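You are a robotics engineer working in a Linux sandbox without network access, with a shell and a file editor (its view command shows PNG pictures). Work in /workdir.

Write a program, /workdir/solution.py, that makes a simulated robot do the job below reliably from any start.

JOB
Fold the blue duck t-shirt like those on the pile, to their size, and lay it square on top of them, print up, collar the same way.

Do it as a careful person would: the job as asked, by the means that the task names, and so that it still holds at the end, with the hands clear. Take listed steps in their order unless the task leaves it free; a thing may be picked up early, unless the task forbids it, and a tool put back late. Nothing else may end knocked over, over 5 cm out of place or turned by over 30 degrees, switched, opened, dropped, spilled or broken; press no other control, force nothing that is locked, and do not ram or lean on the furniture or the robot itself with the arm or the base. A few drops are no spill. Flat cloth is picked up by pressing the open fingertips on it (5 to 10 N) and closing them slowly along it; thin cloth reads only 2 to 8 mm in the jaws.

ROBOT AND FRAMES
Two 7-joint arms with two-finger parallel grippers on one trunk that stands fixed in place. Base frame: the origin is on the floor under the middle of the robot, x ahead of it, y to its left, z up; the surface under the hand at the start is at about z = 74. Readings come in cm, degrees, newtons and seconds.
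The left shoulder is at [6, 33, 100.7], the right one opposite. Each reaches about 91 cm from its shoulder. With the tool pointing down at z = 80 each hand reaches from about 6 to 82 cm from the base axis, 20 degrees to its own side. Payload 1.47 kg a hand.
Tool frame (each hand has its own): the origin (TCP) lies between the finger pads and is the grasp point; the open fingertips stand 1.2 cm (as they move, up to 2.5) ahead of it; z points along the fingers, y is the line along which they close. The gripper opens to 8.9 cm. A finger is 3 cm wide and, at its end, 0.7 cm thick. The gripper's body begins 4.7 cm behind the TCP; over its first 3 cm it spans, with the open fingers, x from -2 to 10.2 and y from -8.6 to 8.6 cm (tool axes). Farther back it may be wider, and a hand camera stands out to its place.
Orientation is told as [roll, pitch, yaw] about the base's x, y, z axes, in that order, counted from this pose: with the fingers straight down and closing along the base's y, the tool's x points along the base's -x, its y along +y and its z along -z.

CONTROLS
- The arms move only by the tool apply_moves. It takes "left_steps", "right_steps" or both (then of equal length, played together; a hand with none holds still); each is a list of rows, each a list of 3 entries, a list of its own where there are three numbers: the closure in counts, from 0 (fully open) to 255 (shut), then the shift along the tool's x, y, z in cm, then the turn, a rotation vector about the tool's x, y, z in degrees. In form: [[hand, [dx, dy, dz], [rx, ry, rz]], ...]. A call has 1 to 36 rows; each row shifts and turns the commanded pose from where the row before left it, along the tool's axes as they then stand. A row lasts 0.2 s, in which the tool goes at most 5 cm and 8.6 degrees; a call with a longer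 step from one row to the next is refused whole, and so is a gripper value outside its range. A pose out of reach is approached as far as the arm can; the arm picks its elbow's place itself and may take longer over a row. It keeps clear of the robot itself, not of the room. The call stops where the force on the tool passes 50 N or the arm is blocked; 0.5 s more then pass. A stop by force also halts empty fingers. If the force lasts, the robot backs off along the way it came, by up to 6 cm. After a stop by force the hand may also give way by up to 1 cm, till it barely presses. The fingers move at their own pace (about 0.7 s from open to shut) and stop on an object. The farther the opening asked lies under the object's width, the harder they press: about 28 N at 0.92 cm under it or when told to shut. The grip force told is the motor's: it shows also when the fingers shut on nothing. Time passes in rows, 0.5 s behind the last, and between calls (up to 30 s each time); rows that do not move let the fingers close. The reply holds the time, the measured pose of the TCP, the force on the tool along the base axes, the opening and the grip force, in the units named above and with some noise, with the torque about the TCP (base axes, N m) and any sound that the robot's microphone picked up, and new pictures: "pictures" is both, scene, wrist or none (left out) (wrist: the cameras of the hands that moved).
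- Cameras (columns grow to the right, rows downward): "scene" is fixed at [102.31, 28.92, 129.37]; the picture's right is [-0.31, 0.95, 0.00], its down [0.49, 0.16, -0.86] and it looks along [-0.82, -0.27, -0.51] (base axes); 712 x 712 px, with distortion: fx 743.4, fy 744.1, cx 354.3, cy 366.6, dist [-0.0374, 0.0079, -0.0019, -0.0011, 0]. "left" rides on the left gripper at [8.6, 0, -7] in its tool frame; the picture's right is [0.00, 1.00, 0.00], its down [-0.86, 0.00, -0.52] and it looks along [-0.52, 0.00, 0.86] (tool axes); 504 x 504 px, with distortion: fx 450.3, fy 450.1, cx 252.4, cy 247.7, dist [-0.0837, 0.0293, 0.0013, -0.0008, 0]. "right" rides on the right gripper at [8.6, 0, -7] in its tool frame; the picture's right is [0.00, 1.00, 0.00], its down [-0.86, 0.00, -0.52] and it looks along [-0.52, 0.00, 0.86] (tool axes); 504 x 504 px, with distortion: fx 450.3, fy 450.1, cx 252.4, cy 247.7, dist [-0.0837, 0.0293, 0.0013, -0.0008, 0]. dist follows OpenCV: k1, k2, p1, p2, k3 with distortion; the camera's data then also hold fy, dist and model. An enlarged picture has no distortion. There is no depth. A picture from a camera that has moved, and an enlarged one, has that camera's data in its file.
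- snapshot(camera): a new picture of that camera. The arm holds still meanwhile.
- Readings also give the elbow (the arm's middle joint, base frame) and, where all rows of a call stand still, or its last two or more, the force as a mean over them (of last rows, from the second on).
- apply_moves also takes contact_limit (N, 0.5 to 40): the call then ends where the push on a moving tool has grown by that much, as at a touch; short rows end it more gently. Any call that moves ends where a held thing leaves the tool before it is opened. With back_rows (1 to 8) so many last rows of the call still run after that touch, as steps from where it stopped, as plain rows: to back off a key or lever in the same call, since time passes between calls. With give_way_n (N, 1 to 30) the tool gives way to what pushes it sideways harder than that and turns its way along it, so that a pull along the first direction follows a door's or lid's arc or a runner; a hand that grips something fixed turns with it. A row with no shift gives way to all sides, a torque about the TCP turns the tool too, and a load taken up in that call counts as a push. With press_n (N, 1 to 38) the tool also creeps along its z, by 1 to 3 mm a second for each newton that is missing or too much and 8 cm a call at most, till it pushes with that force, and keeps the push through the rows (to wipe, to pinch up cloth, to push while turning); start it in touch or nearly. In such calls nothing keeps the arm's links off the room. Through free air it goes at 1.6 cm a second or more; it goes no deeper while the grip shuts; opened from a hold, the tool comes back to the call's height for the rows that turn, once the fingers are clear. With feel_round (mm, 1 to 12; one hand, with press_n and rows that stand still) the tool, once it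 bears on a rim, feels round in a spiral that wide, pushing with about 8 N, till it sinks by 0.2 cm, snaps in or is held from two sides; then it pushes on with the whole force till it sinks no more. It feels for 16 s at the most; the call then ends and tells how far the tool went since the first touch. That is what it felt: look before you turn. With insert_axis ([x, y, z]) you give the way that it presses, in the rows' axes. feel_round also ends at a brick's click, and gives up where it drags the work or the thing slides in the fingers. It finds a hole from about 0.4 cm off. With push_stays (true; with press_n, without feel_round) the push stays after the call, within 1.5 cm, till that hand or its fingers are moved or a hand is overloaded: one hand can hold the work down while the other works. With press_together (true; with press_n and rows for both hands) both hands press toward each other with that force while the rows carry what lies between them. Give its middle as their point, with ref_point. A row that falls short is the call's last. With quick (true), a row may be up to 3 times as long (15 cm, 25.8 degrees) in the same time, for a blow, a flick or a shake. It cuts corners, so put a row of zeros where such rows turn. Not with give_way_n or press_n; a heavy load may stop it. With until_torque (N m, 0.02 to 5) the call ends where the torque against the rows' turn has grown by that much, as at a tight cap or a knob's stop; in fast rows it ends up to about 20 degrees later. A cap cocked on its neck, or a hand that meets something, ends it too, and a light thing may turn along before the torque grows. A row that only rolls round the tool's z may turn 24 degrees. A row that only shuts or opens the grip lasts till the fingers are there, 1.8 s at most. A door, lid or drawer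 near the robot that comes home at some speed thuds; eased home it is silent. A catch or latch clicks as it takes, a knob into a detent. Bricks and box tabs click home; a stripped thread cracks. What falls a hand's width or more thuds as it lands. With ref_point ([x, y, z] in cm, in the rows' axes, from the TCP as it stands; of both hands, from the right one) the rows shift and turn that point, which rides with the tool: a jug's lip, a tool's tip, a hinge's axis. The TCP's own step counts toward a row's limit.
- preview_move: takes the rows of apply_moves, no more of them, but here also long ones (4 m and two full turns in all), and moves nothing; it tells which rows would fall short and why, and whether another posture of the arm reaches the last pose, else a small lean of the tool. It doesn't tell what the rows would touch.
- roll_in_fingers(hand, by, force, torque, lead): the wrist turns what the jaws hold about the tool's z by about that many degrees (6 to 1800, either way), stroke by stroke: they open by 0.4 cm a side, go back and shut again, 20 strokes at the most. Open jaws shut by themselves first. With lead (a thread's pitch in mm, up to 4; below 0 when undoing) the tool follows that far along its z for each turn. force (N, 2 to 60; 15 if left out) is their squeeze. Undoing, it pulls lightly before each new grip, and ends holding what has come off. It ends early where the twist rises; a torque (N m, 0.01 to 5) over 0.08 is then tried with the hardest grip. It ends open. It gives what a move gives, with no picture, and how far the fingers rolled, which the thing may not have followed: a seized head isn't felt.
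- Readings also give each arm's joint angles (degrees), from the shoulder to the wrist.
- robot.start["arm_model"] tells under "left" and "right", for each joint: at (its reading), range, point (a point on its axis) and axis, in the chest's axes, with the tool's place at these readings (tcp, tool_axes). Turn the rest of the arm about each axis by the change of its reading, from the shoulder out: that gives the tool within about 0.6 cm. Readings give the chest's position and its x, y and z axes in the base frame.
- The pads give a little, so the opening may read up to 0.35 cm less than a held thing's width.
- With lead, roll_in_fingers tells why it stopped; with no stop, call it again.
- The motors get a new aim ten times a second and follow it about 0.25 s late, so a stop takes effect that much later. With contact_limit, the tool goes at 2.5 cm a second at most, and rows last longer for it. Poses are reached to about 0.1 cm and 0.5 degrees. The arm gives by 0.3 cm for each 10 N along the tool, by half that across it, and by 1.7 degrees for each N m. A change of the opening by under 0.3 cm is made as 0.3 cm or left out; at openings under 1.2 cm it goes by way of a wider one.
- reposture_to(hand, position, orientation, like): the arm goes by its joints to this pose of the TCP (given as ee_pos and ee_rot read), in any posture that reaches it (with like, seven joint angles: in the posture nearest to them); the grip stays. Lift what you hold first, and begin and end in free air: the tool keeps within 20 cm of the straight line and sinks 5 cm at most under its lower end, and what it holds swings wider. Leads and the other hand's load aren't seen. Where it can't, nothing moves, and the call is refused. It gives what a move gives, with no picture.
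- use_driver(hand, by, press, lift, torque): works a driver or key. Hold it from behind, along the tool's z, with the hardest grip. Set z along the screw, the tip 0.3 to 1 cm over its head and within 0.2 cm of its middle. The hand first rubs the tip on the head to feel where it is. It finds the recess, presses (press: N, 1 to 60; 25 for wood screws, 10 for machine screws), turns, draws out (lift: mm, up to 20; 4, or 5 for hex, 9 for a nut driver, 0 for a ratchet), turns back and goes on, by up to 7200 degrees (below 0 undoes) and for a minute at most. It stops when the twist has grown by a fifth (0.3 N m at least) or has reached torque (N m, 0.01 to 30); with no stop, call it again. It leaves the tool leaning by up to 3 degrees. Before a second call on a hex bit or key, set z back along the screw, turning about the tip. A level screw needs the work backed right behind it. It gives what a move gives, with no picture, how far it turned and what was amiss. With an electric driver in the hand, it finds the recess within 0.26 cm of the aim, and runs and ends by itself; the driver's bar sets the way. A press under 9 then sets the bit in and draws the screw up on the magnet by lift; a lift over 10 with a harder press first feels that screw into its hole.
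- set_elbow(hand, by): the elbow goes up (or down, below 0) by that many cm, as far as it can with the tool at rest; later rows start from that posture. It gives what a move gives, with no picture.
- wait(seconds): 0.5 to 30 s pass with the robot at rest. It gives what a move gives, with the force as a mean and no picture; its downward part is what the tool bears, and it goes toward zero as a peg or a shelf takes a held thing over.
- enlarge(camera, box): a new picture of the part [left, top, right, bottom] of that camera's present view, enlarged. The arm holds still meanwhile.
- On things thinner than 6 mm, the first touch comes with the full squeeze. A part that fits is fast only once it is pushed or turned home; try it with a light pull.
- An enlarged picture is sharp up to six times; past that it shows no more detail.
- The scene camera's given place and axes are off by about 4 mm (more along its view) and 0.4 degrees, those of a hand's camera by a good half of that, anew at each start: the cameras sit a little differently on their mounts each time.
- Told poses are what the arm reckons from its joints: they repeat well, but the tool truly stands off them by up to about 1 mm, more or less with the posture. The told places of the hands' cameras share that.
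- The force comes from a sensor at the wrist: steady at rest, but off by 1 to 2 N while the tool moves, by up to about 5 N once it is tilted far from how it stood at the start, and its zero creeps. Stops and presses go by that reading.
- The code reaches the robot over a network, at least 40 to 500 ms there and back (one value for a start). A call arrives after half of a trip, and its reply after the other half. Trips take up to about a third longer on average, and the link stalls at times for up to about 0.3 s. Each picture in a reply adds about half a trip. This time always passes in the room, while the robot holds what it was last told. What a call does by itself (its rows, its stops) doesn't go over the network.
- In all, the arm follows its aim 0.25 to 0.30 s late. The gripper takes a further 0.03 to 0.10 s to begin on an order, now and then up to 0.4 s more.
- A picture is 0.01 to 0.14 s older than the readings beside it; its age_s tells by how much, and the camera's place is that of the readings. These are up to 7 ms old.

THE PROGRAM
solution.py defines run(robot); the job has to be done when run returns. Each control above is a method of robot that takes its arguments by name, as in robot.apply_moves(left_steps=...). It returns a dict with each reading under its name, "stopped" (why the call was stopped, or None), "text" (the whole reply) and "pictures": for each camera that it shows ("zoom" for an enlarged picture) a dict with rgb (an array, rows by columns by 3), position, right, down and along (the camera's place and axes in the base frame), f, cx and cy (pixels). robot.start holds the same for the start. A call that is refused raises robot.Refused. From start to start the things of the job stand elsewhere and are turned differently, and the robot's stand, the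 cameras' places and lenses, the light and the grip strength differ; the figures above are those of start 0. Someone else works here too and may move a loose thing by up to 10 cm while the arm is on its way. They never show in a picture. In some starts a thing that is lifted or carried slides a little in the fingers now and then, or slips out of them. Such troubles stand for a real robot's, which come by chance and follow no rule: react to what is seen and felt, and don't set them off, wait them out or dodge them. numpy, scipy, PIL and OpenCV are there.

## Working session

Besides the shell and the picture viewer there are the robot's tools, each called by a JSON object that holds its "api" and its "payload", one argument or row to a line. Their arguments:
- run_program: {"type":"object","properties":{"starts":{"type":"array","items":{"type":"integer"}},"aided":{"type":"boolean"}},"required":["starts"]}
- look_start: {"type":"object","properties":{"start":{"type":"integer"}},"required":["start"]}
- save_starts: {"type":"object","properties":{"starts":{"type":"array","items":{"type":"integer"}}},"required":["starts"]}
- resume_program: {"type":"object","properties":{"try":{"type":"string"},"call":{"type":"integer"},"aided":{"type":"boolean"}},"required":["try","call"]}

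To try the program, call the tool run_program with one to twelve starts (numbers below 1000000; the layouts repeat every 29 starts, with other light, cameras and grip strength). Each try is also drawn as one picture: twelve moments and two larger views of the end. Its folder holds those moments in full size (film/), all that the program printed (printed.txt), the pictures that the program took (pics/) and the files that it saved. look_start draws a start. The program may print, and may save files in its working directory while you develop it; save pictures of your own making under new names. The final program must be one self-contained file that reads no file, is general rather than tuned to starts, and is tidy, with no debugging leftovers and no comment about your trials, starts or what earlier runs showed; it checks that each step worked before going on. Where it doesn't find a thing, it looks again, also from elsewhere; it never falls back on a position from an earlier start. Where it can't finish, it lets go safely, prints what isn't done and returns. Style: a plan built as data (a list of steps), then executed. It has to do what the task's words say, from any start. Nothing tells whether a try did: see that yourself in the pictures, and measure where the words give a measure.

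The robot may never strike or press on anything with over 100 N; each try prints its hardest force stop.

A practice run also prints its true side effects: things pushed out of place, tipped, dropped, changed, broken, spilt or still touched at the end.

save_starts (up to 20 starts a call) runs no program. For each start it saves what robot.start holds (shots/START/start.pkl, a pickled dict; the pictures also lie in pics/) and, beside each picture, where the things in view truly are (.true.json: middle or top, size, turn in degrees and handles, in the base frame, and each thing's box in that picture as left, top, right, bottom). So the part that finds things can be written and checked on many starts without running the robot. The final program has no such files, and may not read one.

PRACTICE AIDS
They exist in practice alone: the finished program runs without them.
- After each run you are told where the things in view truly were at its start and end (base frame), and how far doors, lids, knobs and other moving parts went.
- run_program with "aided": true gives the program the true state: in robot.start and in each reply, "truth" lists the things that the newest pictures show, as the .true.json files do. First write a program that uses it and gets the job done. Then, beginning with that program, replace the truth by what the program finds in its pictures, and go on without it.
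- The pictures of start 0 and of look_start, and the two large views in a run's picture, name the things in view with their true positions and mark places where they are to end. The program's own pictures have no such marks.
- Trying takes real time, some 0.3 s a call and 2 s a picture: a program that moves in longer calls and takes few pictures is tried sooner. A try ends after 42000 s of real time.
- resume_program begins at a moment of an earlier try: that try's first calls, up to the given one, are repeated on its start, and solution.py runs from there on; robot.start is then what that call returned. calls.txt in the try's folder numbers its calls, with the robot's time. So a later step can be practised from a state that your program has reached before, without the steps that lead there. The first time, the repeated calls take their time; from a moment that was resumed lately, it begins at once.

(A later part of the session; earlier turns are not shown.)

```bash
cd /workdir && cat dev/p1.py dev/p2.py
```

```text
"""Fold the blue duck t-shirt and lay it square on the pile.

The tray is slid aside to make room. The shirt is passed from corner to corner until its neck
shows, laid flat by the shoulders, folded at the sides and in half, and carried to the pile.
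Then the tray goes back. Lengths are in cm, angles in degrees, places in the base frame.
"""
import re
from collections import namedtuple
from contextlib import suppress
from itertools import product

import cv2
import numpy as np
from scipy import ndimage
from scipy.spatial.transform import Rotation
import sys, time  # dev
T0 = time.time()  # dev
def log(*a):  # dev
    with open('log.txt', 'a') as f: print(*[np.round(x, 1).tolist() if isinstance(x, (np.ndarray, float)) else x for x in a], file=f)  # dev

HANDS = ('left', 'right')
OTHER = {'left': 'right', 'right': 'left'}
SIDE = {'left': 1, 'right': -1}
SHOULDER = {'left': np.array([6.0, 33.0, 100.7]), 'right': np.array([6.0, -33.0, 100.7])}
DOWN = np.diag([-1.0, 1.0, -1.0])   # the tool's axes with the fingers straight down
OPEN = 8.9                          # widest opening
TIP = 2.45                          # from the TCP to the shut fingertips
UPRIGHT = np.zeros(2)
PPC = 8                             # pixels per cm in views from above

TRAY_SIZE = np.array([25.0, 32.0])
TRAY_HEIGHT = 6.5
BODY_WIDTH, BODY_LENGTH, NECK_WIDTH = 31.5, 42.5, 10.5
PRINT_TO_COLLAR = np.array([14.4, 0.7])     # up the shirt, and to its left
TOLERANCE = 2.5


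class Setback(Exception):
    """A step did not have the result that it should have."""


class DeadEnd(Setback):
    """A step cannot get any further from how the shirt lies."""


# ---------------------------------------------------------------- plane geometry

def norm(v):
    return np.linalg.norm(v, axis=-1)


def unit(v):
    return np.asarray(v, float) / max(norm(v), 1e-9)


def heading(v):
    return np.degrees(np.arctan2(v[..., 1], v[..., 0]))


def towards(angle):
    return np.stack([np.cos(np.radians(angle)), np.sin(np.radians(angle))], -1)


def frame(angle):
    """Rows: the direction of that heading and the one to its left."""
    return towards(np.array([angle, angle + 90.0]))


def wrap(angle, period=360.0):
    return (angle + period / 2) % period - period / 2


def excess(value, limit):
    return np.maximum(value - limit, 0.0)


# ---------------------------------------------------------------- tool poses
# A pose is [x, y, z, yaw, lean x, lean y]. The fingers close across the yaw's heading; the lean
# points the way the fingertips do, and its length is their angle from straight down.

def axes_of(pose):
    pose = np.asarray(pose, float)
    zero = np.zeros(pose.shape[:-1])
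    lean = Rotation.from_rotvec(np.stack([pose[..., 5], -pose[..., 4], zero], -1), degrees=True)
    yaw = Rotation.from_rotvec(np.stack([zero, zero, pose[..., 3]], -1), degrees=True)
    return (lean * yaw).as_matrix() @ DOWN


def fingers(lean):
    """Direction of the fingers at a lean."""
    lean = np.radians(lean)
    angle = norm(lean)[..., None]
    return np.concatenate([lean * np.sinc(angle / np.pi), -np.cos(angle)], -1)


def outward(hand, point):
    return unit(np.asarray(point[:2]) - SHOULDER[hand][:2])


def radius(hand, point):
    return norm(np.asarray(point[:2]) - SHOULDER[hand][:2])


def easy_yaws(hand, point, yaw):
    """The two equivalent yaws that lie within the wrist's range, the more central one first."""
    middle = heading(outward(hand, point)) + 180 * SIDE[hand]
    turn = wrap(yaw - middle, 180)
    return middle + turn, middle + turn - np.copysign(180, turn)


def lean_to_reach(hand, tips, lean, way, most):
    """Adds to a lean, along a direction, until the wrist is within the arm's reach."""
    leans = lean + np.arange(0, most + 1, 2.0)[:, None] * way
    along = fingers(leans)
    wrist = tips - (24.7 + TIP) * along - SHOULDER[hand]
    ahead = (wrist * along).sum(1)
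    span = np.hypot(ahead, norm(wrist - along * ahead[:, None]) - 7.6)
    return leans[np.argmin(excess(span, 61.5))]


def tips_at(hand, point, z, yaw=None, lean=UPRIGHT):
    """Pose with the shut fingertips at a place, leaning outward as far as the reach asks."""
    tips = np.array([point[0], point[1], z])
    if yaw is None:
        yaw = heading(outward(hand, tips)) + 180 * SIDE[hand]
    lean = lean_to_reach(hand, tips, lean, outward(hand, tips), 80)
    return np.concatenate([tips - TIP * fingers(lean), [yaw], lean])


def view_pose(hand, point, z, target):
    """Pose with the TCP as near a place as it gets, and the hand's camera looking at a target."""
    out, farthest = outward(hand, point), 14 + np.sqrt(61 ** 2 - (z - 83.4) ** 2)
    point = SHOULDER[hand][:2] + out * np.clip(radius(hand, point), 38, farthest)
    pose = np.r_[point, z, heading(out) + 180 * SIDE[hand], out * 31]
    for _ in range(6):
        axes = axes_of(pose)
        miss = unit(target - pose[:3] - axes @ [8.6, 0, -7]) - axes @ [-0.52, 0, 0.86]
        pose[4:] += np.degrees(miss[:2])
    return pose


def touching(point, z, yaw, lean, opening):
    """Pose with the fingertips about a point and their lowest corner at a height."""
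    pose = np.r_[point, 0.0, yaw, lean]
    axes = axes_of(pose)
    length = np.sqrt(5.5 ** 2 - (opening / 2 - 0.92) ** 2) - 3.0
    pose[:2] -= axes[:2, 2] * length
    pose[2] = z + np.abs(axes[2]) @ [1.1, opening / 2 + 0.7, length]
    return pose


def hover(hand, pose, z):
    """A pose in free air over another one, drawn back toward the hand's own side."""
    back = outward(hand, pose) * np.clip(radius(hand, pose) - 45, 0, 12)
    return tips_at(hand, pose[:2] - back + [0, 5 * SIDE[hand]], z, pose[3])


def elbow_up(hand, pose):
    """Joint angles near which the arm stands upright in the plane through a pose."""
    bearing = heading(outward(hand, pose))
    return np.array([-SIDE[hand] * bearing, 0, 0, 110, 0, 55, SIDE[hand] * (pose[3] - bearing) - 180])


def shifted(poses, across=UPRIGHT, up=0.0):
    return {hand: pose + np.r_[across, up, 0, 0, 0] for hand, pose in poses.items()}


# ---------------------------------------------------------------- the arms

# A straight move of the named hands: opening in cm (None keeps it), longest row, fewest rows.
Leg = namedtuple('Leg', 'poses opening step rows', defaults=(None, 4.8, 1))


class Chain:
    """Kinematics of one arm, for many postures at once."""

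    def __init__(self, model, chest):
        self.zero, self.limits = np.radians(model['at']), np.radians(model['range'])
        self.points = np.array(model['point']) + chest
        self.axes = np.array(model['axis']) / norm(model['axis'])[:, None]
        self.tcp = np.array(model['tcp']) + chest
        self.tool = Rotation.from_matrix(np.transpose(model['tool_axes'])).as_matrix()

    def forward(self, joints):
        turn, shift = np.tile(np.eye(3), (len(joints), 1, 1)), np.zeros((len(joints), 3))
        points, axes = [], []
        for point, axis, angle in zip(self.points, self.axes, (joints - self.zero).T):
            points.append(turn @ point + shift)
            axes.append(turn @ axis)
            turn = turn @ Rotation.from_rotvec(angle[:, None] * axis).as_matrix()
            shift = points[-1] - turn @ point
        return turn @ self.tcp + shift, turn @ self.tool, np.stack(points, 1), np.stack(axes, 1)

    def follow(self, joints, poses):
        """Least joint motion toward the poses; gives the joints, the miss and balls on the arm."""
        goal = axes_of(poses)
        for last in (False, False, True):
            tcp, tool, points, axes = self.forward(joints)
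            twist = Rotation.from_matrix(goal @ tool.transpose(0, 2, 1)).as_rotvec()
            miss = np.concatenate([(poses[:, :3] - tcp) / 100, twist], 1)
            if last:
                return joints, norm(miss) * 100, self.balls(tcp, tool, points, axes)
            rates = np.concatenate([np.cross(axes, tcp[:, None] - points) / 100, axes], 2)
            square = rates.transpose(0, 2, 1) @ rates + 1e-4 * np.eye(6)
            change = (rates @ np.linalg.solve(square, miss[..., None]))[..., 0]
            joints = np.clip(joints + np.clip(change, -0.5, 0.5), *self.limits.T)

    @staticmethod
    def balls(tcp, tool, points, axes):
        def on_tool(*offset):
            return tcp + tool @ np.array(offset)
        wrist = points[:, 4]
        way = np.sign(((wrist - points[:, 3]) * axes[:, 4]).sum(1))[:, None]
        crook = wrist - 22 * way * axes[:, 4]
        links = [(points[:, 0], points[:, 2], 5.5, 4), (points[:, 3], crook, 5.5, 2),
                 (crook, wrist, 4.8, 4), (on_tool(0, 0, -24.7), on_tool(0, 0, -9), 4.6, 4),
                 (on_tool(0, -4, -6), on_tool(0, 4, -6), 2.4, 2),
                 (on_tool(8.6, 0, -8), on_tool(5, 0, -10), 2.6, 2)]
        balls = [(a + (b - a) * t, size) for a, b, size, n in links for t in np.linspace(0, 1, n)]
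        return np.stack([middle for middle, _ in balls], 1), np.array([size for _, size in balls])


class Arms:
    """Moves both hands along legs, and tells beforehand how well a way suits the arms."""

    def __init__(self, robot):
        self.robot, self.reply = robot, robot.start
        chest = np.array(robot.start['chest position'])
        self.chains = {hand: Chain(robot.start['arm_model'][hand], chest) for hand in HANDS}
        self.aim = {hand: self.measured(hand) for hand in HANDS}
        self.opening = dict.fromkeys(HANDS, OPEN)

    def measured(self, hand, near_yaw=None):
        place = np.array(self.reply[hand + '_ee_pos'])
        turn = Rotation.from_euler('xyz', self.reply[hand + '_ee_rot'], degrees=True)
        along = turn.apply([0, 0, -1])
        lean = unit(along[:2]) * np.degrees(np.arccos(np.clip(-along[2], -1, 1)))
        level = Rotation.from_rotvec([-lean[1], lean[0], 0], degrees=True) * turn
        if near_yaw is None:
            last_joint = self.reply[hand + '_joint angles'][6]
            near_yaw = heading(outward(hand, place)) + SIDE[hand] * (last_joint + 175)
        return np.r_[place, near_yaw + wrap(heading(level.apply([1, 0, 0])) - near_yaw), lean]

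    def track(self, legs):
        """Cuts legs into rows, each row given as a leg of its own."""
        at, rows = dict(self.aim), []
        for leg in legs:
            turn = 7.5 if leg.step <= 5 else 18.0
            moves = {hand: pose - at[hand] for hand, pose in leg.poses.items()}
            need = [max(norm(d[:3]) / leg.step, norm(d[3:]) / turn) for d in moves.values()]
            count = int(np.ceil(max(leg.rows, *need) - 1e-6))
            rows += [Leg({hand: at[hand] + d * (i + 1) / count for hand, d in moves.items()},
                         leg.opening, leg.step) for i in range(count)]
            at.update(leg.poses)
        return rows

    def go(self, legs, **options):
        """Plays the legs. Where a row falls short, the rest goes on from where the hands are."""
        rows, shortfalls = self.track(legs), 0
        while rows:
            part, rows = rows[:36], rows[36:]
            steps = {hand: [] for hand in HANDS if any(hand in row.poses for row in part)}
            openings = []
            for row in part:
                if row.opening is not None:
                    self.opening.update(dict.fromkeys(row.poses, row.opening))
                openings.append(dict(self.opening))
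                for hand in steps:
                    a, b = self.aim[hand], row.poses.get(hand, self.aim[hand])
                    back = axes_of(a).T
                    turn = Rotation.from_matrix(back @ axes_of(b)).as_rotvec(degrees=True)
                    steps[hand].append([int(round(255 * (1 - self.opening[hand] / OPEN))),
                                        (back @ (b[:3] - a[:3])).tolist(), turn.tolist()])
                    self.aim[hand] = b
            quick = {'quick': True} if any(row.step > 5 for row in part) else {}
            self.reply = self.robot.apply_moves(
                **{hand + '_steps': steps[hand] for hand in steps}, **quick, **options)
            self.say()  # dev
            short = re.search(r'out of reach.*?row (\d+)', self.reply['text'])
            if short or self.reply['stopped']:
                done = min(int(short.group(1)), len(part)) if short else 0
                for hand in steps:
                    near = part[done - 1].poses.get(hand, self.aim[hand])[3] if short else None
                    self.aim[hand] = self.measured(hand, near)
                if self.reply['stopped']:
                    if 'contact_limit' in options:
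                        return
                    raise Setback('a move was stopped: %s' % self.reply['stopped'])
                shortfalls += 1
                self.opening = openings[done - 1]
                if shortfalls > 4:
                    raise Setback('a move was out of reach')
                rows = self.track(part[done:] + rows)

    def say(self, tag=''):  # dev
        r = self.reply  # dev
        f = lambda v: '[' + ' '.join(f'{x:.1f}' for x in v) + ']'  # dev
        log(f"  {tag} t={r['time']} real={time.time() - T0:.0f}", r['stopped'] or '', *[f"{h[0].upper()} {f(r[h + '_ee_pos'])} Fz{r[h + '_wrist_force'][2]:.0f} o={r[h + '_opening']} j{np.round(r[h + '_joint angles']).astype(int)}" for h in HANDS])  # dev
        for l in r['text'].split('\n'):  # dev
            if not l.startswith(('time', 'left_', 'right_', 'chest', 'left joints', 'right joints')): log('    ', l[:220])  # dev

    def settle(self, poses):
        """Brings the hands to poses in free air with the elbows up, whichever can go first."""
        waiting, refusals = list(poses), 0
        while waiting and refusals < 2:
            hand = waiting.pop(0)
            turn = Rotation.from_matrix(axes_of(poses[hand]) @ DOWN).as_euler('xyz', degrees=True)
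            try:
                self.reply = self.robot.reposture_to(
                    hand=hand, position=poses[hand][:3].tolist(), orientation=turn.tolist(),
                    like=elbow_up(hand, poses[hand]).tolist())
                self.aim[hand] = self.measured(hand)
                self.say('settle')  # dev
            except self.robot.Refused:
                log('refused', hand, poses[hand], sys.exc_info()[1])  # dev
                refusals += 1
                waiting.append(hand)
        if waiting:
            self.go([Leg({hand: poses[hand] for hand in waiting})])

    def holding(self):
        return [hand for hand in HANDS
                if self.opening[hand] == 0 and self.reply[hand + '_opening'] > 0.12]

    def check_hold(self, hands):
        if set(hands) - set(self.holding()):
            raise Setback('the fingers hold nothing')

    def picture(self, camera):
        return self.robot.snapshot(camera=camera)['pictures'][camera]

    def strain(self, ways, floor):
        """How near each way takes the arms to their limits; its first leg is where they settle."""
        joints, at, worst = {}, {}, 0.0
        for hand, chain in self.chains.items():
            at[hand] = np.array([way[0].poses.get(hand, self.aim[hand]) for way in ways])
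< truncated lines 337-364 >
...excess(2.5, gap)])
        self.worst = worst  # dev
        return worst.sum(0)

    def choose(self, options, build, floor):
        """Rehearses the cheapest options (cost, arguments of build...) and gives the best one."""
        options = sorted(options, key=lambda option: option[0])
        best_cost, best = np.inf, None
        for first in range(0, min(len(options), 720), 120):
            batch = options[first:first + 120]
            if batch[0][0] > best_cost - 3:
                break
            ways = [sum(build(*option[1:]), []) for option in batch]
            costs = self.strain(ways, floor) + [option[0] for option in batch]
            if costs.min() < best_cost:
                best_cost, best = costs.min(), batch[costs.argmin()]
                why = {int(k): round(float(v), 1) for k, v in enumerate(self.worst[:, costs.argmin()]) if v > 0.3}  # dev
        if best: log('choose', build.__qualname__.split('.')[1], len(options), first, 'cost', float(best[0]), 'strain', float(best_cost - best[0]), why, *best[1:])  # dev
        if best is None or best_cost - best[0] > 30:
            raise DeadEnd('the arms cannot reach that')
        return best[1:]


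# ---------------------------------------------------------------- pictures

def project(picture, points):
    offset = points - picture['position']
    depth = offset @ picture['along']
    x, y = (offset @ picture[axis] / np.maximum(depth, 1e-3) for axis in ('right', 'down'))
    r2 = x * x + y * y
    k1, k2, p1, p2, k3 = picture.get('dist', np.zeros(5))
    gain = 1 + r2 * (k1 + r2 * (k2 + r2 * k3))
    u = picture['f'] * (x * gain + 2 * p1 * x * y + p2 * (r2 + 2 * x * x)) + picture['cx']
    v = picture.get('fy', picture['f']) * (y * gain + p1 * (r2 + 2 * y * y) + 2 * p2 * x * y)
    return np.where((depth < 1) | (r2 > 1.2), -1e4, u), v + picture['cy']


def colours(picture):
    """Masks of the colours that matter, judged against the wood's colour in that picture."""
    r, g, b = np.moveaxis(cv2.GaussianBlur(picture['rgb'], (0, 0), 0.7) + 1.0, -1, 0)
    # Bright light makes wood and print both paler and more yellow; the gold stays about the same.
    gold = (g - b) / np.maximum(r - b, 1) - 0.8 * b / g
    brown = (r > g) & (b < 0.75 * r) & (b < 0.88 * g) & (r > 50)
    usual, cool = np.median([gold[brown], (b / r)[brown]], 1) if brown.mean() > 0.02 else (0, 0.54)
    golden = (gold > usual + 0.21) & (r > 0.98 * g) & (r > 50)
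    glare = (r > 225) & (gold > usual) & (b < 0.88 * g)
    return {'wood': (b / r < 0.5 * (cool + 0.88)) & (r > g) & (r > 30) | glare,
            'blue': (b - r > 0.22 * b + 4) & (b > 0.9 * g),
            'green': (g > 1.08 * r) & (g > 1.2 * b) & (g > 30),
            'yellow': ndimage.binary_opening(golden & (b < 0.74 * g), iterations=2),
            'pale': golden & glare,
            'warm': r > b + 12}


class TopView:
    """The colour masks of a hand camera's picture, laid out on a level square about a middle."""

    def __init__(self, picture, middle, half, z):
        self.corner = np.asarray(middle, float) - half
        steps = np.arange(2 * half * PPC) / PPC
        x, y = np.meshgrid(*(self.corner[:, None] + steps), indexing='ij')
        u, v = np.float32(project(picture, np.stack([x, y, np.full_like(x, z)], -1)))
        rows, columns = picture['rgb'].shape[:2]
        own_fingers = (v > 0.6 * rows) & (abs(u - columns / 2) > 0.29 * columns)
        self.seen = (u > 1) & (u < columns - 2) & (v > 1) & (v < rows - 2) & ~own_fingers
        self.masks = {name: cv2.remap(np.float32(mask), u, v, cv2.INTER_LINEAR) * self.seen
                      for name, mask in colours(picture).items()}

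    def places(self, mask):
        return self.corner + np.argwhere(mask) / PPC

    def sample(self, image, places):
        index = np.round((places - self.corner) * PPC).astype(int)
        index = np.clip(index, 0, len(image) - 1)
        return image[index[..., 0], index[..., 1]]

    def garment(self, colour):
        """Layers: all of the garment, what is seen, its ground colour, its print, warm colours.

        Glare on the print looks like glare on wood, so it counts only between the ground colour."""
        plain = self.masks[colour]
        near = ndimage.distance_transform_edt(plain < 0.5) < 4 * PPC
        between = ndimage.distance_transform_edt(ndimage.binary_fill_holes(near)) > 4 * PPC
        duck = np.maximum(self.masks['yellow'], self.masks['pale'] * between)
        return np.stack([np.maximum(plain, duck), self.seen, plain, duck, self.masks['warm']])


def largest(mask):
    labels, count = ndimage.label(mask)
    return labels == 1 + np.argmax(np.bincount(labels.ravel())[1:]) if count else mask


# The outline runs anticlockwise in steps of STRIDE; duck holds the places where the print shows.
Cloth = namedtuple('Cloth', 'outline middle area duck whole')
STRIDE = 0.25


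def find_cloth(pictures, middle, z, colour='blue', half=44):
    """The garment of that colour as one or two pictures show it from above, or None."""
    views = [TopView(picture, middle, half, z) for picture in pictures]
    layers = [view.garment(colour) for view in views]
    if len(layers) == 2:
        a, b = (layer[:, ::2, ::2] for layer in layers)

        def misfit(shift):
            cloth, seen = np.roll(b[:2], shift, (1, 2))
            return (abs(a[0] - cloth) * a[1] * seen).sum() + norm(shift)
        shift = np.array(min(product(range(-4, 5), repeat=2), key=misfit))
        layers = [np.roll(layers[0], -shift, (1, 2)), np.roll(layers[1], shift, (1, 2))]
    cloth, seen, plain, yellow, warm = np.sum(layers, 0)
    mask = cv2.GaussianBlur(cloth / np.maximum(seen, 1), (0, 0), 1.0) > 0.5
    mask = ndimage.binary_closing(mask, iterations=PPC // 2)
    labels, count = ndimage.label(mask)
    weights = ndimage.sum(plain / np.maximum(seen, 1), labels, range(1, count + 1))
    if count == 0 or weights.max() < 25 * PPC ** 2:
        return None
    mask = ndimage.binary_fill_holes(labels == 1 + np.argmax(weights))
    contours = cv2.findContours(np.uint8(mask), cv2.RETR_EXTERNAL, cv2.CHAIN_APPROX_NONE)[0]
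    points = views[0].corner + max(contours, key=len)[:, 0, ::-1] / PPC
    if cv2.contourArea(np.float32(points), True) < 0:
        points = points[::-1]
    points = ndimage.gaussian_filter1d(points, 1.2, axis=0, mode='wrap')
    along = np.r_[0, np.cumsum(norm(np.diff(points, axis=0)))]
    marks = np.arange(0, along[-1], STRIDE)
    outline = np.stack([np.interp(marks, along, axis) for axis in points.T], 1)
    hidden = ndimage.binary_dilation(seen == 0, iterations=3, border_value=1)
    bleached = ndimage.binary_opening(mask & (warm > 0.5 * seen) & (plain < 0.5), iterations=6)
    duck = mask & (yellow > 0.5 * seen) | bleached
    return Cloth(outline, views[0].places(mask).mean(0), mask.sum() / PPC ** 2,
                 views[0].places(duck), not (mask & hidden).any())


def find_height(pictures, middle, z, colour):
    """How high a garment's print lies, from two pictures of it; z is a first guess."""
    ducks = [find_cloth([picture], middle, z, colour).duck.mean(0) for picture in pictures]
    slopes = [(picture['position'][:2] - duck) / (picture['position'][2] - z)
              for picture, duck in zip(pictures, ducks)]
    parallax = slopes[0] - slopes[1]
    return z + (ducks[1] - ducks[0]) @ parallax / (parallax @ parallax)


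def find_edges(pictures, inside, z):
    """The table's front edge (x) and left edge (y), going out from a place on it."""
    views = [TopView(picture, inside, 50, z) for picture in pictures]
    wood = sum(view.masks['wood'] for view in views) / np.maximum(sum(v.seen for v in views), 1)
    top = largest(ndimage.binary_opening(wood > 0.5, iterations=4))
    rows, columns = (top.sum(axis) > 25 * PPC for axis in (1, 0))
    if not (rows.any() and columns.any()):
        raise Setback('the table is not in view')
    front = np.median(top.argmax(0)[columns])
    left = len(top) - 1 - np.median(top[:, ::-1].argmax(1)[rows])
    return views[0].corner + np.array([front, left]) / PPC


def find_tray(pictures, near, rim):
    """The tray's middle and the heading of its right wall's normal, from the rim's outer edge."""
    views = [TopView(picture, near, 42, rim) for picture in pictures]
    normals = np.repeat(towards(np.arange(4) * 90.0), 12, 0)
    run = np.tile(np.linspace(-0.85, 0.85, 12), 4)[:, None]
    edge = (normals + run * normals[:, ::-1]) * TRAY_SIZE / 2
    best = np.r_[near, -90.0]
    for reach, spacing, swing, tick, band in ((14, 1.0, 90, 4, 1.0), (1.2, 0.2, 4, 0.5, 0.4)):
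        offsets = np.arange(-reach, reach + 0.01, spacing)
        middles = best[:2] + np.array(list(product(offsets, offsets)))
        woods = [cv2.GaussianBlur(view.masks['wood'], (0, 0), band * PPC / 2) for view in views]
        fits = []
        for angle in best[2] + np.arange(-swing, swing, tick):
            points, out = middles[:, None] + edge @ frame(angle), normals @ frame(angle)
            score = 0.0
            for view, wood, picture in zip(views, woods, pictures):
                # A wall that faces the camera hides the wood beside its rim.
                clear = ((points - picture['position'][:2]) * out).sum(-1) > -1
                clear &= view.sample(view.seen, points - out * band)
                step = view.sample(wood, points + out * band) - view.sample(wood, points - out * band)
                score = score + (step * clear).mean(1)
            fits.append((score.max(), *middles[score.argmax()], angle))
        score, *best = max(fits)
        best = np.array(best)
    log('tray', best, 'score', round(float(score), 2))  # dev
    if score < 0.15 * len(views):
        raise Setback('the tray is not in view')
    return np.r_[best[:2], wrap(best[2] + 90, 180) - 90]


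# ---------------------------------------------------------------- reading an outline

# heading points from the body to the collar; ends are the outline's indices of the two corners.
Neck = namedtuple('Neck', 'misfit middle heading ends')
# bulge is how far anything sticks out of the rectangle, fill the share of it that is covered.
Box = namedtuple('Box', 'middle heading length width bulge fill')


def find_neck(cloth):
    """The best notch between two sharp corners, with a sloping shoulder on either side."""
    points = cloth.outline
    count = len(points)
    turn = wrap(heading(np.roll(points, -4, 0) - points) - heading(points - np.roll(points, 4, 0)))
    corners = np.flatnonzero((turn > 25) & (turn == ndimage.maximum_filter1d(turn, 7, mode='wrap')))
    best = Neck(np.inf, None, None, None)
    for i, j in product(corners, corners):
        run, chord = (j - i) % count, norm(points[j] - points[i])
        if run * STRIDE > 17 or not 7 < chord < 13:
            continue
        middle, angle = (points[i] + points[j]) / 2, heading(points[j] - points[i]) - 90
        up, across = frame(angle) @ (points[(i + np.arange(-32, run + 33)) % count] - middle).T
        shape = np.clip(1 - (2 * across[32:-32] / chord) ** 2, 0, 1) ** 0.8
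        depth = -(up[32:-32] @ shape) / (shape @ shape)
        misfit = ((np.std(up[32:-32] + depth * shape) / 0.3) ** 2 + ((chord - NECK_WIDTH) / 1.5) ** 2
                  + (excess(1.2, depth) / 0.3) ** 2 + (excess(depth, 2.4) / 0.8) ** 2
                  + (excess(60, turn[[i, j]]) ** 2).sum() / 25 ** 2)
        for part, way in ((slice(24, None, -1), -1), (slice(-25, None), 1)):
            line = np.stack([across[part] * way, -up[part]], 1)
            slope = heading(line[-1] - line[0])
            misfit += min((excess(abs(slope - 27), 10) / 12) ** 2
                          + (np.std(line @ towards(slope + 90)) / 0.35) ** 2
                          + (excess(abs(line[0, 1] - 1.3), 0.6) / 0.5) ** 2, 5)
        if misfit < best.misfit:
            best = Neck(misfit, middle, angle, (i, j))
    return best


def cuts(points, stations):
    """Where an outline crosses given values of its first coordinate: lowest and highest second."""
    near = abs(points[:, 0] - np.asarray(stations)[:, None]) < 0.4
    low = np.where(near, points[:, 1], np.inf).min(1)
    high = np.where(near, points[:, 1], -np.inf).max(1)
    return np.where(near.any(1), [low, high], 0.0)


def find_box(cloth, about):
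    """The rectangle along a folded garment's sides, with its heading near a given one."""
    steps = np.roll(cloth.outline, -6, 0) - np.roll(cloth.outline, 6, 0)
    angle = about
    for window in (35, 15, 8):
        off = wrap(heading(steps) - angle, 90)
        angle += np.mean(off[abs(off) < window]) if (abs(off) < window).any() else 0
    points = cloth.outline @ frame(angle).T
    first, last = points.min(0), points.max(0)
    stations = first + np.linspace(0.15, 0.85, 15)[:, None] * (last - first)
    right, left = np.median(cuts(points, stations[:, 0]), 1)
    low = np.array([np.median(cuts(points[:, ::-1], stations[:, 1])[0]), right])
    high = np.array([np.percentile(points[:, 0], 99), left])
    return Box((low + high) / 2 @ frame(angle), angle, *(high - low),
               max(*(last - high), *(low - first)), cloth.area / np.prod(high - low))


def find_hem(cloth, neck, front):
    """The hem's right and left corner if the shirt's body lies flat, else None.

    What hangs over the table's front edge is left out of the measure.
    """
    def on_table(up, across):
        places = neck.middle + np.stack(np.broadcast_arrays(up, across), -1) @ frame(angle)
        return places[..., 0] > front + 1
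    angle, down, half = neck.heading, -np.array([27.0, 30, 33, 36]), BODY_WIDTH / 2
    for _ in range(3):
        points = (cloth.outline - neck.middle) @ frame(angle).T
        sides = cuts(points, down)
        known = on_table(down, sides)
        if not known.any():
            return None
        middles = (sides + [[half], [-half]])[known]
        angle -= np.degrees(np.arctan2(middles.mean(), -down.mean()))
    across = middles.mean() + np.array([-12, -8, -4, 0, 4, 8, 12])
    ends = cuts(points[:, ::-1], across)[0]
    hem = on_table(ends, across)
    log('flat', float(angle), 'skew', float(wrap(angle - neck.heading)), 'sides', sides, known.sum(), 'ends', ends, hem.sum())  # dev
    if hem.sum() < 3:
        return None
    line = np.polyfit(across[hem], ends[hem], 1)
    if (abs(np.polyval(line, across) - ends)[hem].max() > 1.5 or abs(line[0]) > 0.3
            or abs(ends[hem].min() + BODY_LENGTH) > 3 or abs(middles - middles.mean()).max() > 1.8
            or abs(wrap(angle - neck.heading)) > 15):
        return None
    corners = middles.mean() + np.array([-half, half])
    return neck.middle + np.stack([np.polyval(line, corners), corners], 1) @ frame(angle)


def find_tip(points, way):
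    """The outline's farthest point in a direction, and the direction from there into the cloth."""
    tip = points[np.argmax(points @ way)]
    return tip, unit(unit(points[norm(points - tip) < 5].mean(0) - tip) - 0.3 * way)
```

```bash
cd /workdir && sed -n 1,380p dev/p3.py
```

```text
# ---------------------------------------------------------------- handling cloth

# Where the open fingertips are set down, and how far they draw along while they shut.
Spot = namedtuple('Spot', 'point yaw lean draw', defaults=(UPRIGHT, np.zeros(2)))
# A place of the fingertips while laying: cm along the way (the last is about 0), cm over the
# ground, degrees that the fingers trail, the longest row, and degrees that the collar's end lags.
Station = namedtuple('Station', 'along height trail step lag', defaults=(0, 4.8, 0))

LAY_FLAT = [Station(-42, 38.5), Station(-11, 9, 15, 5.5), Station(0, 1.5, 25, 4.6)]
# The far side goes down on the way out; the way back lays the middle over it.
LAY_SIDES = [Station(3.2, 35), Station(-15.8, 15, lag=1.5), Station(-22.8, 8, 0, 3.5, 1.5),
             Station(-22.8, 8, lag=1.5), Station(-18.8, 12, lag=1.5), Station(-13.8, 13.5, lag=1.5),
             Station(-2.8, 4.5, 16), Station(0, 1.3, 20, 2.5)]
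LAY_HALF = [Station(-19, 21), Station(-3, 4, 12), Station(0, 1.6, 15, 2.5)]
LAY_PACKET = [Station(-17.4, 26), Station(-17.4, 20), Station(-13.4, 15.5, 4, 3),
              Station(-3.4, 4.5, 20, 3), Station(0, 1.3, 24, 2.5)]
# The opened fingers brush on along the ground, which lays the pinched ridge flat.
SWEEP = [Station(0.3, 0.1), Station(1.2, 0.3), Station(4.5, 0.3, 0, 2), Station(5.5, 8)]


def pinch(spots, z, opening):
    """Legs that come from free air, set the open fingers on the cloth and shut them along it."""
    def at(part):
        return {hand: touching(spot.point + spot.draw * part / 5, z + 0.11 * (part % 2),
                               spot.yaw, leans[hand], opening * (1 - part / 5))
                for hand, spot in spots.items()}
    leans = {}
    for hand, spot in spots.items():
        # Only a lean along the fingers' width keeps both of them on the cloth.
        share = towards(spot.yaw) @ outward(hand, spot.point)
        leans[hand] = lean_to_reach(hand, np.r_[spot.point, z + 3], spot.lean,
                                    towards(spot.yaw) * np.sign(share), 50 * abs(share))
    down = at(0)
    return [Leg({hand: hover(hand, pose, z + 20) for hand, pose in down.items()}),
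            Leg(shifted(down, up=5), opening), Leg(shifted(down, up=1), step=4), Leg(down, rows=2),
            *[Leg(at(part), opening * (1 - part / 5)) for part in range(1, 6)]]


class Hold:
    """How the hands stand to the cloth they hold: a place, yaw and lean each, in its own frame."""

    def __init__(self, **grips):
        self.grips = grips

    def at(self, middle, angle, z, lean=UPRIGHT):
        axes, poses = frame(angle), {}
        for hand, (offset, yaw, own_lean) in self.grips.items():
            tips, wanted = np.r_[middle + offset @ axes, z], own_lean @ axes + lean
            if len(self.grips) == 1:
                # Cloth that hangs from one hand stays straight only under a forward lean.
                most = 70 * (axes[0] @ outward(hand, tips)) - wanted @ axes[0]
                wanted = lean_to_reach(hand, tips, wanted, axes[0], max(most, 0))
            poses[hand] = tips_at(hand, tips, z, angle + yaw, wanted)
        return poses

    def lift(self, start, angle, ground, end, end_angle, z, step=8):
        """Legs that raise the cloth and take it to where it is to hang."""
        return [Leg(self.at(start + (end - start) * done, angle + (end_angle - angle) * done,
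                            ground + (z - ground) * risen), step=step if done else 4.8)
                for done, risen in ((0, 0.35), (0.15, 0.8), (0.4, 1), (0.7, 1), (1, 1))]

    def lay(self, end, angle, way, ground, stations):
        """Legs that lower the hanging cloth along a way, let it go and rise into free air."""
        last = stations[-1]
        brush = [Station(s.along, s.height + last.height, last.trail, s.step) for s in SWEEP]
        side = way @ frame(angle)[1]
        legs = [Leg(self.at(end + way * s.along, angle - side * s.lag, ground + s.height,
                            -way * s.trail), 3.0 if i >= len(stations) else None, s.step)
                for i, s in enumerate(stations + brush)][1:]
        clear = {hand: hover(hand, pose, ground + 20) for hand, pose in legs[-1].poses.items()}
        return legs + [Leg(clear)]

    def carry(self, start, angle, ground, end, end_angle, way, end_ground, stations, step=8):
        hang = end + way * stations[0].along
        return (self.lift(start, angle, ground, hang, end_angle, end_ground + stations[0].height, step),
                self.lay(end, end_angle, way, end_ground, stations))


def stretch(hand, points):
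    """How far places lie outside the ring in which a hand works well on the table."""
    distance = norm(points - SHOULDER[hand][:2])
    return excess(distance, 66) + excess(40, distance)


def wrist_turn(hand, points, yaw):
    """How far from the middle of its range the wrist stands at a yaw."""
    return wrap(yaw - heading(points - SHOULDER[hand][:2]) - 180)


def easy_yaw(hand, start, yaw, end, turn):
    """Of a yaw and its opposite, the one that leaves the wrist most room before and after a turn."""
    return easy_yaws(hand, (start + end) / 2, yaw + turn / 2)[0] - turn / 2


# ---------------------------------------------------------------- the job

class Job:
    """The steps of the job and their checks."""

    CREASE = 8.2    # from the shirt's middle line to a side fold
    BITE = 2.1      # how much of the folded shirt goes between the fingers

    def __init__(self, robot):
        self.arms = Arms(robot)
        self.table = 74.0
        self.front = self.left = None       # the table's edges
        self.tray = self.tray_home = None   # x, y and heading
        self.pile = self.pile_top = None
        self.place = self.heading = None    # where the shirt should be, and its collar's heading
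        self.shirt = self.neck = self.hem = self.box = None
        self.spreads = 0                    # since the shirt was last shaken out

    # -- the room to work in

    @property
    def right(self):
        return self.tray[1] + TRAY_SIZE[0] / 2

    def floor(self, points):
        return self.table + TRAY_HEIGHT * (points[..., 1] < self.right + 3)

    def on_pile(self, place):
        return norm(place - self.pile.middle) < 14

    def in_tray(self, place):
        return norm(place - self.tray[:2]) < 14

    def ground(self, place):
        return self.pile_top if self.on_pile(place) else self.table

    def overhang(self, points):
        """For each place: how far it lies over the front edge, and beyond the room's sides."""
        return (excess(self.front + 1, points[..., 0]),
                excess(points[..., 1], self.left - 1) + excess(self.right + 3, points[..., 1]))

    def grid(self, near, far, spacing=4):
        """Places on the free part of the table."""
        return np.array(list(product(np.arange(self.front + near, self.front + far, spacing),
                                     np.arange(self.right + 10, self.left - 8, spacing))))

    def rest(self, hand):
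        return {hand: tips_at(hand, [36, 42 * SIDE[hand]], self.table + 36)}

    # -- looking

    def pictures(self, place, height, back=6):
        """Pictures of a place from above, by each hand that is near enough."""
        hands = HANDS if place[1] > -40 else ['right']
        poses = self.rest('left')
        for hand in hands:
            point = place + [-back, 15 * SIDE[hand] * (len(hands) - 1)]
            poses[hand] = view_pose(hand, point, self.table + height, np.r_[place, self.table])
        self.arms.settle(poses)
        self.arms.go([Leg(poses, OPEN)])
        return [self.arms.picture(hand) for hand in hands]

    def look(self, height, thickness, back=6):
        """Finds the shirt; where it is not wholly in view, looks again, then elsewhere."""
        places = [self.place, np.array([self.front + 25, self.left - 35]), self.tray[:2],
                  self.pile.middle]
        for attempt in range(6):
            pictures = self.pictures(places[0], max(height, 58) if attempt else height, back)
            self.shirt = find_cloth(pictures, places[0], self.ground(places[0]) + thickness)
            if self.shirt is None:
                places = places[1:] + places[:1]
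                continue
            self.place = places[0] = self.shirt.middle
            log('look', self.place, 'area', round(self.shirt.area), 'duck', len(self.shirt.duck) // PPC ** 2, self.shirt.whole)  # dev
            if self.shirt.whole or attempt:
                return
        raise Setback('the shirt is not in view')

    def survey(self):
        """Finds the table's edges, the tray with the shirt, and the pile."""
        for y in (0, -25, 20):
            middle = np.array([52.0, y])
            poses = {hand: view_pose(hand, middle + [-10, 19 * SIDE[hand]], self.table + 61,
                                     np.r_[middle + [0, 15 * SIDE[hand]], self.table])
                     for hand in HANDS}
            self.arms.settle(poses)
            pictures = [self.arms.picture(hand) for hand in HANDS]
            shirt = find_cloth(pictures, middle, self.table + 4)
            if shirt is not None:
                break
        else:
            raise Setback('the shirt is not in view')
        self.place = shirt.middle
        self.tray = find_tray(pictures, shirt.middle, self.table + TRAY_HEIGHT)
        self.front, self.left = find_edges(pictures, shirt.middle, self.table)
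        log('edges', self.front, self.left)  # dev
        for offset in (-80, -55, -105):
            if self.find_pile(shirt.middle + [0, offset]):
                return
        raise Setback('the pile is not in view')

    def find_pile(self, near):
        """Measures the top shirt of the pile; its print lies toward the fold, off the collar."""
        z, pictures = self.table + 4, []
        for offset, height in (([-5, 15], 54), ([0, 16], 36), ([-12, -8], 36)):
            self.arms.settle({'right': view_pose('right', near + offset, self.table + height,
                                                 np.r_[near, z])})
            pictures.append(self.arms.picture('right'))
            top = find_cloth(pictures[-1:], near, z, 'green')
            if top is None or len(top.duck) < 25 * PPC ** 2:
                return False
            near = top.middle
        z = find_height(pictures[1:], near, z, 'green')
        top = find_cloth(pictures[1:], near, z, 'green')
        self.pile = find_box(top, heading(top.middle - top.duck.mean(0)))
        self.pile_top = z + 0.45    # the rim of a folded shirt is higher than its print
        log('pile', float(z), *self.pile[:4], round(self.pile.bulge, 2), round(self.pile.fill, 2))  # dev
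        return top.whole

    # -- the tray

    def slide_tray(self, goal):
        """Takes the tray by its right wall and slides it; gives the place that it came from."""
        arms, rim = self.arms, self.table + TRAY_HEIGHT

        def grip(tray, yaw):
            wall = tray[:2] + towards(tray[2]) * (TRAY_SIZE[0] / 2 - 0.2)
            return {'right': np.r_[wall, rim - 0.8, yaw, UPRIGHT]}
        for _ in range(3):
            pictures = self.pictures(self.tray[:2], 56)
            self.tray = find_tray(pictures, self.tray[:2], rim)
            start = grip(self.tray, self.tray[2] - 90)
            arms.settle({**self.rest('left'), 'right': hover('right', start['right'], rim + 16)})
            arms.go([Leg(shifted(start, up=5), 4.8)])
            arms.go([Leg(start)], contact_limit=8)
            if not arms.reply['stopped']:
                arms.go([Leg(start, 0.0)])
            if arms.holding() and norm(arms.reply['right_wrist_force'][:2]) < 15:
                break
            arms.go([Leg({'right': arms.aim['right']}, 4.8), Leg(shifted(start, up=16))])
        else:
            raise Setback('the fingers did not get the wall of the tray')
        origin, end = self.tray, grip(goal, goal[2] - 90)
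        arms.go([Leg(shifted(start, up=0.3)), Leg(shifted(end, up=0.3)), Leg(end), Leg(end, 4.8),
                 Leg(shifted(end, up=8)), Leg({'right': hover('right', end['right'], rim + 16)})])
        self.tray = find_tray(self.pictures(goal[:2], 48), goal[:2], rim)
        return origin

    def park_tray(self):
        goal = np.array([max(min(self.tray[0], 57), self.front + 16),
                         max(self.pile.middle[1] + 31, -60), -90])
        origin = self.slide_tray(goal)
        if self.tray_home is None:
            self.tray_home = origin
        self.place = self.tray[:2]
        if norm(self.tray[:2] - goal[:2]) > 4:
            raise Setback('the tray did not come along')

    def return_tray(self):
        self.slide_tray(self.tray_home)
        if (norm(self.tray[:2] - self.tray_home[:2]) > 2.5
                or abs(wrap(self.tray[2] - self.tray_home[2], 180)) > 10):
            raise Setback('the tray is not back in its place')

    # -- from a heap to a flat shirt

    def corner(self, way):
        """A hand and a spot at a corner of the shirt that stands out in a direction."""
        outline, middle = self.shirt.outline, self.shirt.middle
        costs = (5 * excess(outline[:, 1], self.left - 1) + 5 * excess(self.front + 1, outline[:, 0])
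                 + 5 * excess(TRAY_SIZE[0] / 2 + 7, abs(outline[:, 1] - self.tray[1]))
                 - outline @ way - 0.4 * norm(outline - middle))
        costs = np.array([costs + 3 * excess(abs(norm(outline - SHOULDER[hand][:2]) - 56), 21)
                          - SIDE[hand] * (0.1 * outline[:, 1] - 1.5) for hand in HANDS])
        hand, index = np.unravel_index(costs.argmin(), costs.shape)
        hand, near = HANDS[hand], outline[norm(outline - outline[index]) < 8]
        tip, inward = find_tip(near, unit(outline[index] - middle))
        yaw = heading(inward) if radius(hand, tip) < 66 else heading(outward(hand, tip))
        return hand, Spot(tip + 2.8 * inward, easy_yaws(hand, tip, yaw)[0])

    def grab(self, way):
        """Takes a heap in the tray by its middle, else the shirt by a corner; gives the hand."""
        arms = self.arms
        for depth in (4.8, 2.5, 0.6):
            self.look(46, 6 if self.in_tray(self.place) else 0.6)
            if self.in_tray(self.place):
                hand, z = 'right', self.table + depth
                spot = Spot(self.place, easy_yaws(hand, self.place, 0)[0])
            else:
                (hand, spot), z = self.corner(way), self.ground(self.place) + 0.1
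            log('grab', hand, spot.point, float(spot.yaw))  # dev
            legs = pinch({hand: spot}, z, 6.5)
            arms.settle({**self.rest(OTHER[hand]), **legs[0].poses})
            arms.go(legs[1:4] + [Leg(legs[3].poses, 0.0)] if self.in_tray(self.place) else legs[1:])
            if arms.holding():
                return hand
            arms.go([legs[1], legs[0]])
        raise Setback('the fingers did not get the shirt')

    def lay_rope(self, hand):
        """Hangs the shirt from one hand and lowers it stretched out toward that hand's side.

        Gives a picture of it by the other hand."""
        arms, other, side = self.arms, OTHER[hand], SIDE[hand]
        x = np.clip(self.front + 22, 48, 56)
        end = (max(self.right + 10, -32) if hand == 'right'
               else np.clip(self.right + 50, 22, self.left + 3))
        start = end - side * 46
        here = arms.aim[hand]
        yaw = side * np.clip(side * here[3], 180, 250)  # its camera is off the other hand's way
        point = here[:2] + np.clip([x - 3, start] - here[:2], -6, 6)
        point -= outward(hand, point) * excess(radius(hand, point), 66)
        wait = {other: tips_at(other, [36, side * min(side * start - 32, -42)], self.table + 40)}
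        view = view_pose(other, np.array([x - 8, start - 3 * side]), self.table + 46,
                         np.array([x, start + 14 * side, self.table]))
        arms.go([Leg({hand: tips_at(hand, point, self.table + 44, yaw), **wait}, step=9),
                 Leg({hand: tips_at(hand, [x - 3, start], self.table + 53, yaw)}, step=8),
                 Leg({other: wait[other]}, OPEN, rows=4)])
        arms.check_hold([hand])
        self.place = np.array([x, (start + end) / 2])
        arms.go([Leg({hand: tips_at(hand, [x, end], self.table + 14, yaw), other: view}, step=8)],
                pictures='wrist')
        arms.check_hold([hand])
        return arms.reply['pictures'][other]

    def take_tip(self, hand, picture):
        """Pinches the end of the rope that lies farthest from the other hand, if there is room."""
        arms, way = self.arms, np.array([0, SIDE[hand]])
        view = arms.aim[hand]
        for depth in (2.6, 3.6):
            rope = find_cloth([picture], self.place, self.table + 0.5)
            if rope is None:
                return False
            tip, inward = find_tip(rope.outline, way)
            log('tip', hand, tip, inward)  # dev
            if (tip - arms.aim[OTHER[hand]][:2]) @ way < 13 or radius(hand, tip) > 73:
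                return False
            yaw = np.clip(270 * SIDE[hand] + wrap(heading(inward) - heading(-way)), -285, 285)
            legs = pinch({hand: Spot(tip + inward * depth, yaw)}, self.table + 0.05, 5.5)
            arms.go([legs[1]._replace(step=12)])
            arms.go(legs[2:])
            if hand in arms.holding():
                return True
            arms.go([legs[1], Leg({hand: view}, OPEN, 12)])
            picture = arms.picture(hand)
        return False

    def shake_out(self):
        """Passes the shirt from end to end till it hangs by a sleeve and the far corner of the
        hem, which no other two places lie as far apart as.

        A shirt that was laid across before is taken at its far side, so that it unrolls."""
        arms, hand, way, self.spreads = self.arms, None, towards(0), 0
        for enough in (37, 37, 37, 30, 30, 30):
            hand = hand or self.grab(way)
            if self.take_tip(OTHER[hand], self.lay_rope(hand)):
                span = norm(arms.aim['left'][:3] - arms.aim['right'][:3])
                log('span', float(span))  # dev
                if span > enough:
                    return self.lay_across(span)
                arms.go([Leg({hand: arms.aim[hand]}, 5.0, rows=2)])
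                hand = OTHER[hand]
            else:
                way = towards(-90 * SIDE[hand])
                self.place, hand = arms.aim[hand][:2] + 6 * way, None
                self.open_and_rise()
        raise Setback('the shirt did not open out')

    def lay_across(self, span):
        """Lays down the shirt that hangs between the hands, drawing it toward the robot."""
        arms = self.arms
        hold = Hold(**{hand: (np.array([0, side * (span + 1) / 2]), 270 * side, UPRIGHT)
                       for hand, side in SIDE.items()})
        end = np.array([max(self.front + 2, 36),
                        np.clip(-5, self.right + span / 2 + 8, self.left - 24)])
        down = end + [min(47 - end[0], 6), 0]
        arms.go([Leg(hold.at(down + [22, 0], 0, self.table + 33.5), step=8),
                 Leg(hold.at(down + [30, 0], 0, self.table + 33.5), rows=3)])
        arms.check_hold(HANDS)
        self.place, laid = end + [14, 0], hold.at(end, 0, self.table + 2.5)
        apart = {hand: hover(hand, pose, self.table + 20) for hand, pose in laid.items()}
        arms.go([Leg(hold.at(down, 0, self.table + 3.5), step=6), Leg(laid, step=4),
                 Leg(shifted(laid, up=0.2), 5.4, rows=2), Leg(apart, step=8)])

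    def shoulder(self, side, reach):
        """A place on a shoulder's edge, the edge's outward normal, and how far out it lies."""
```

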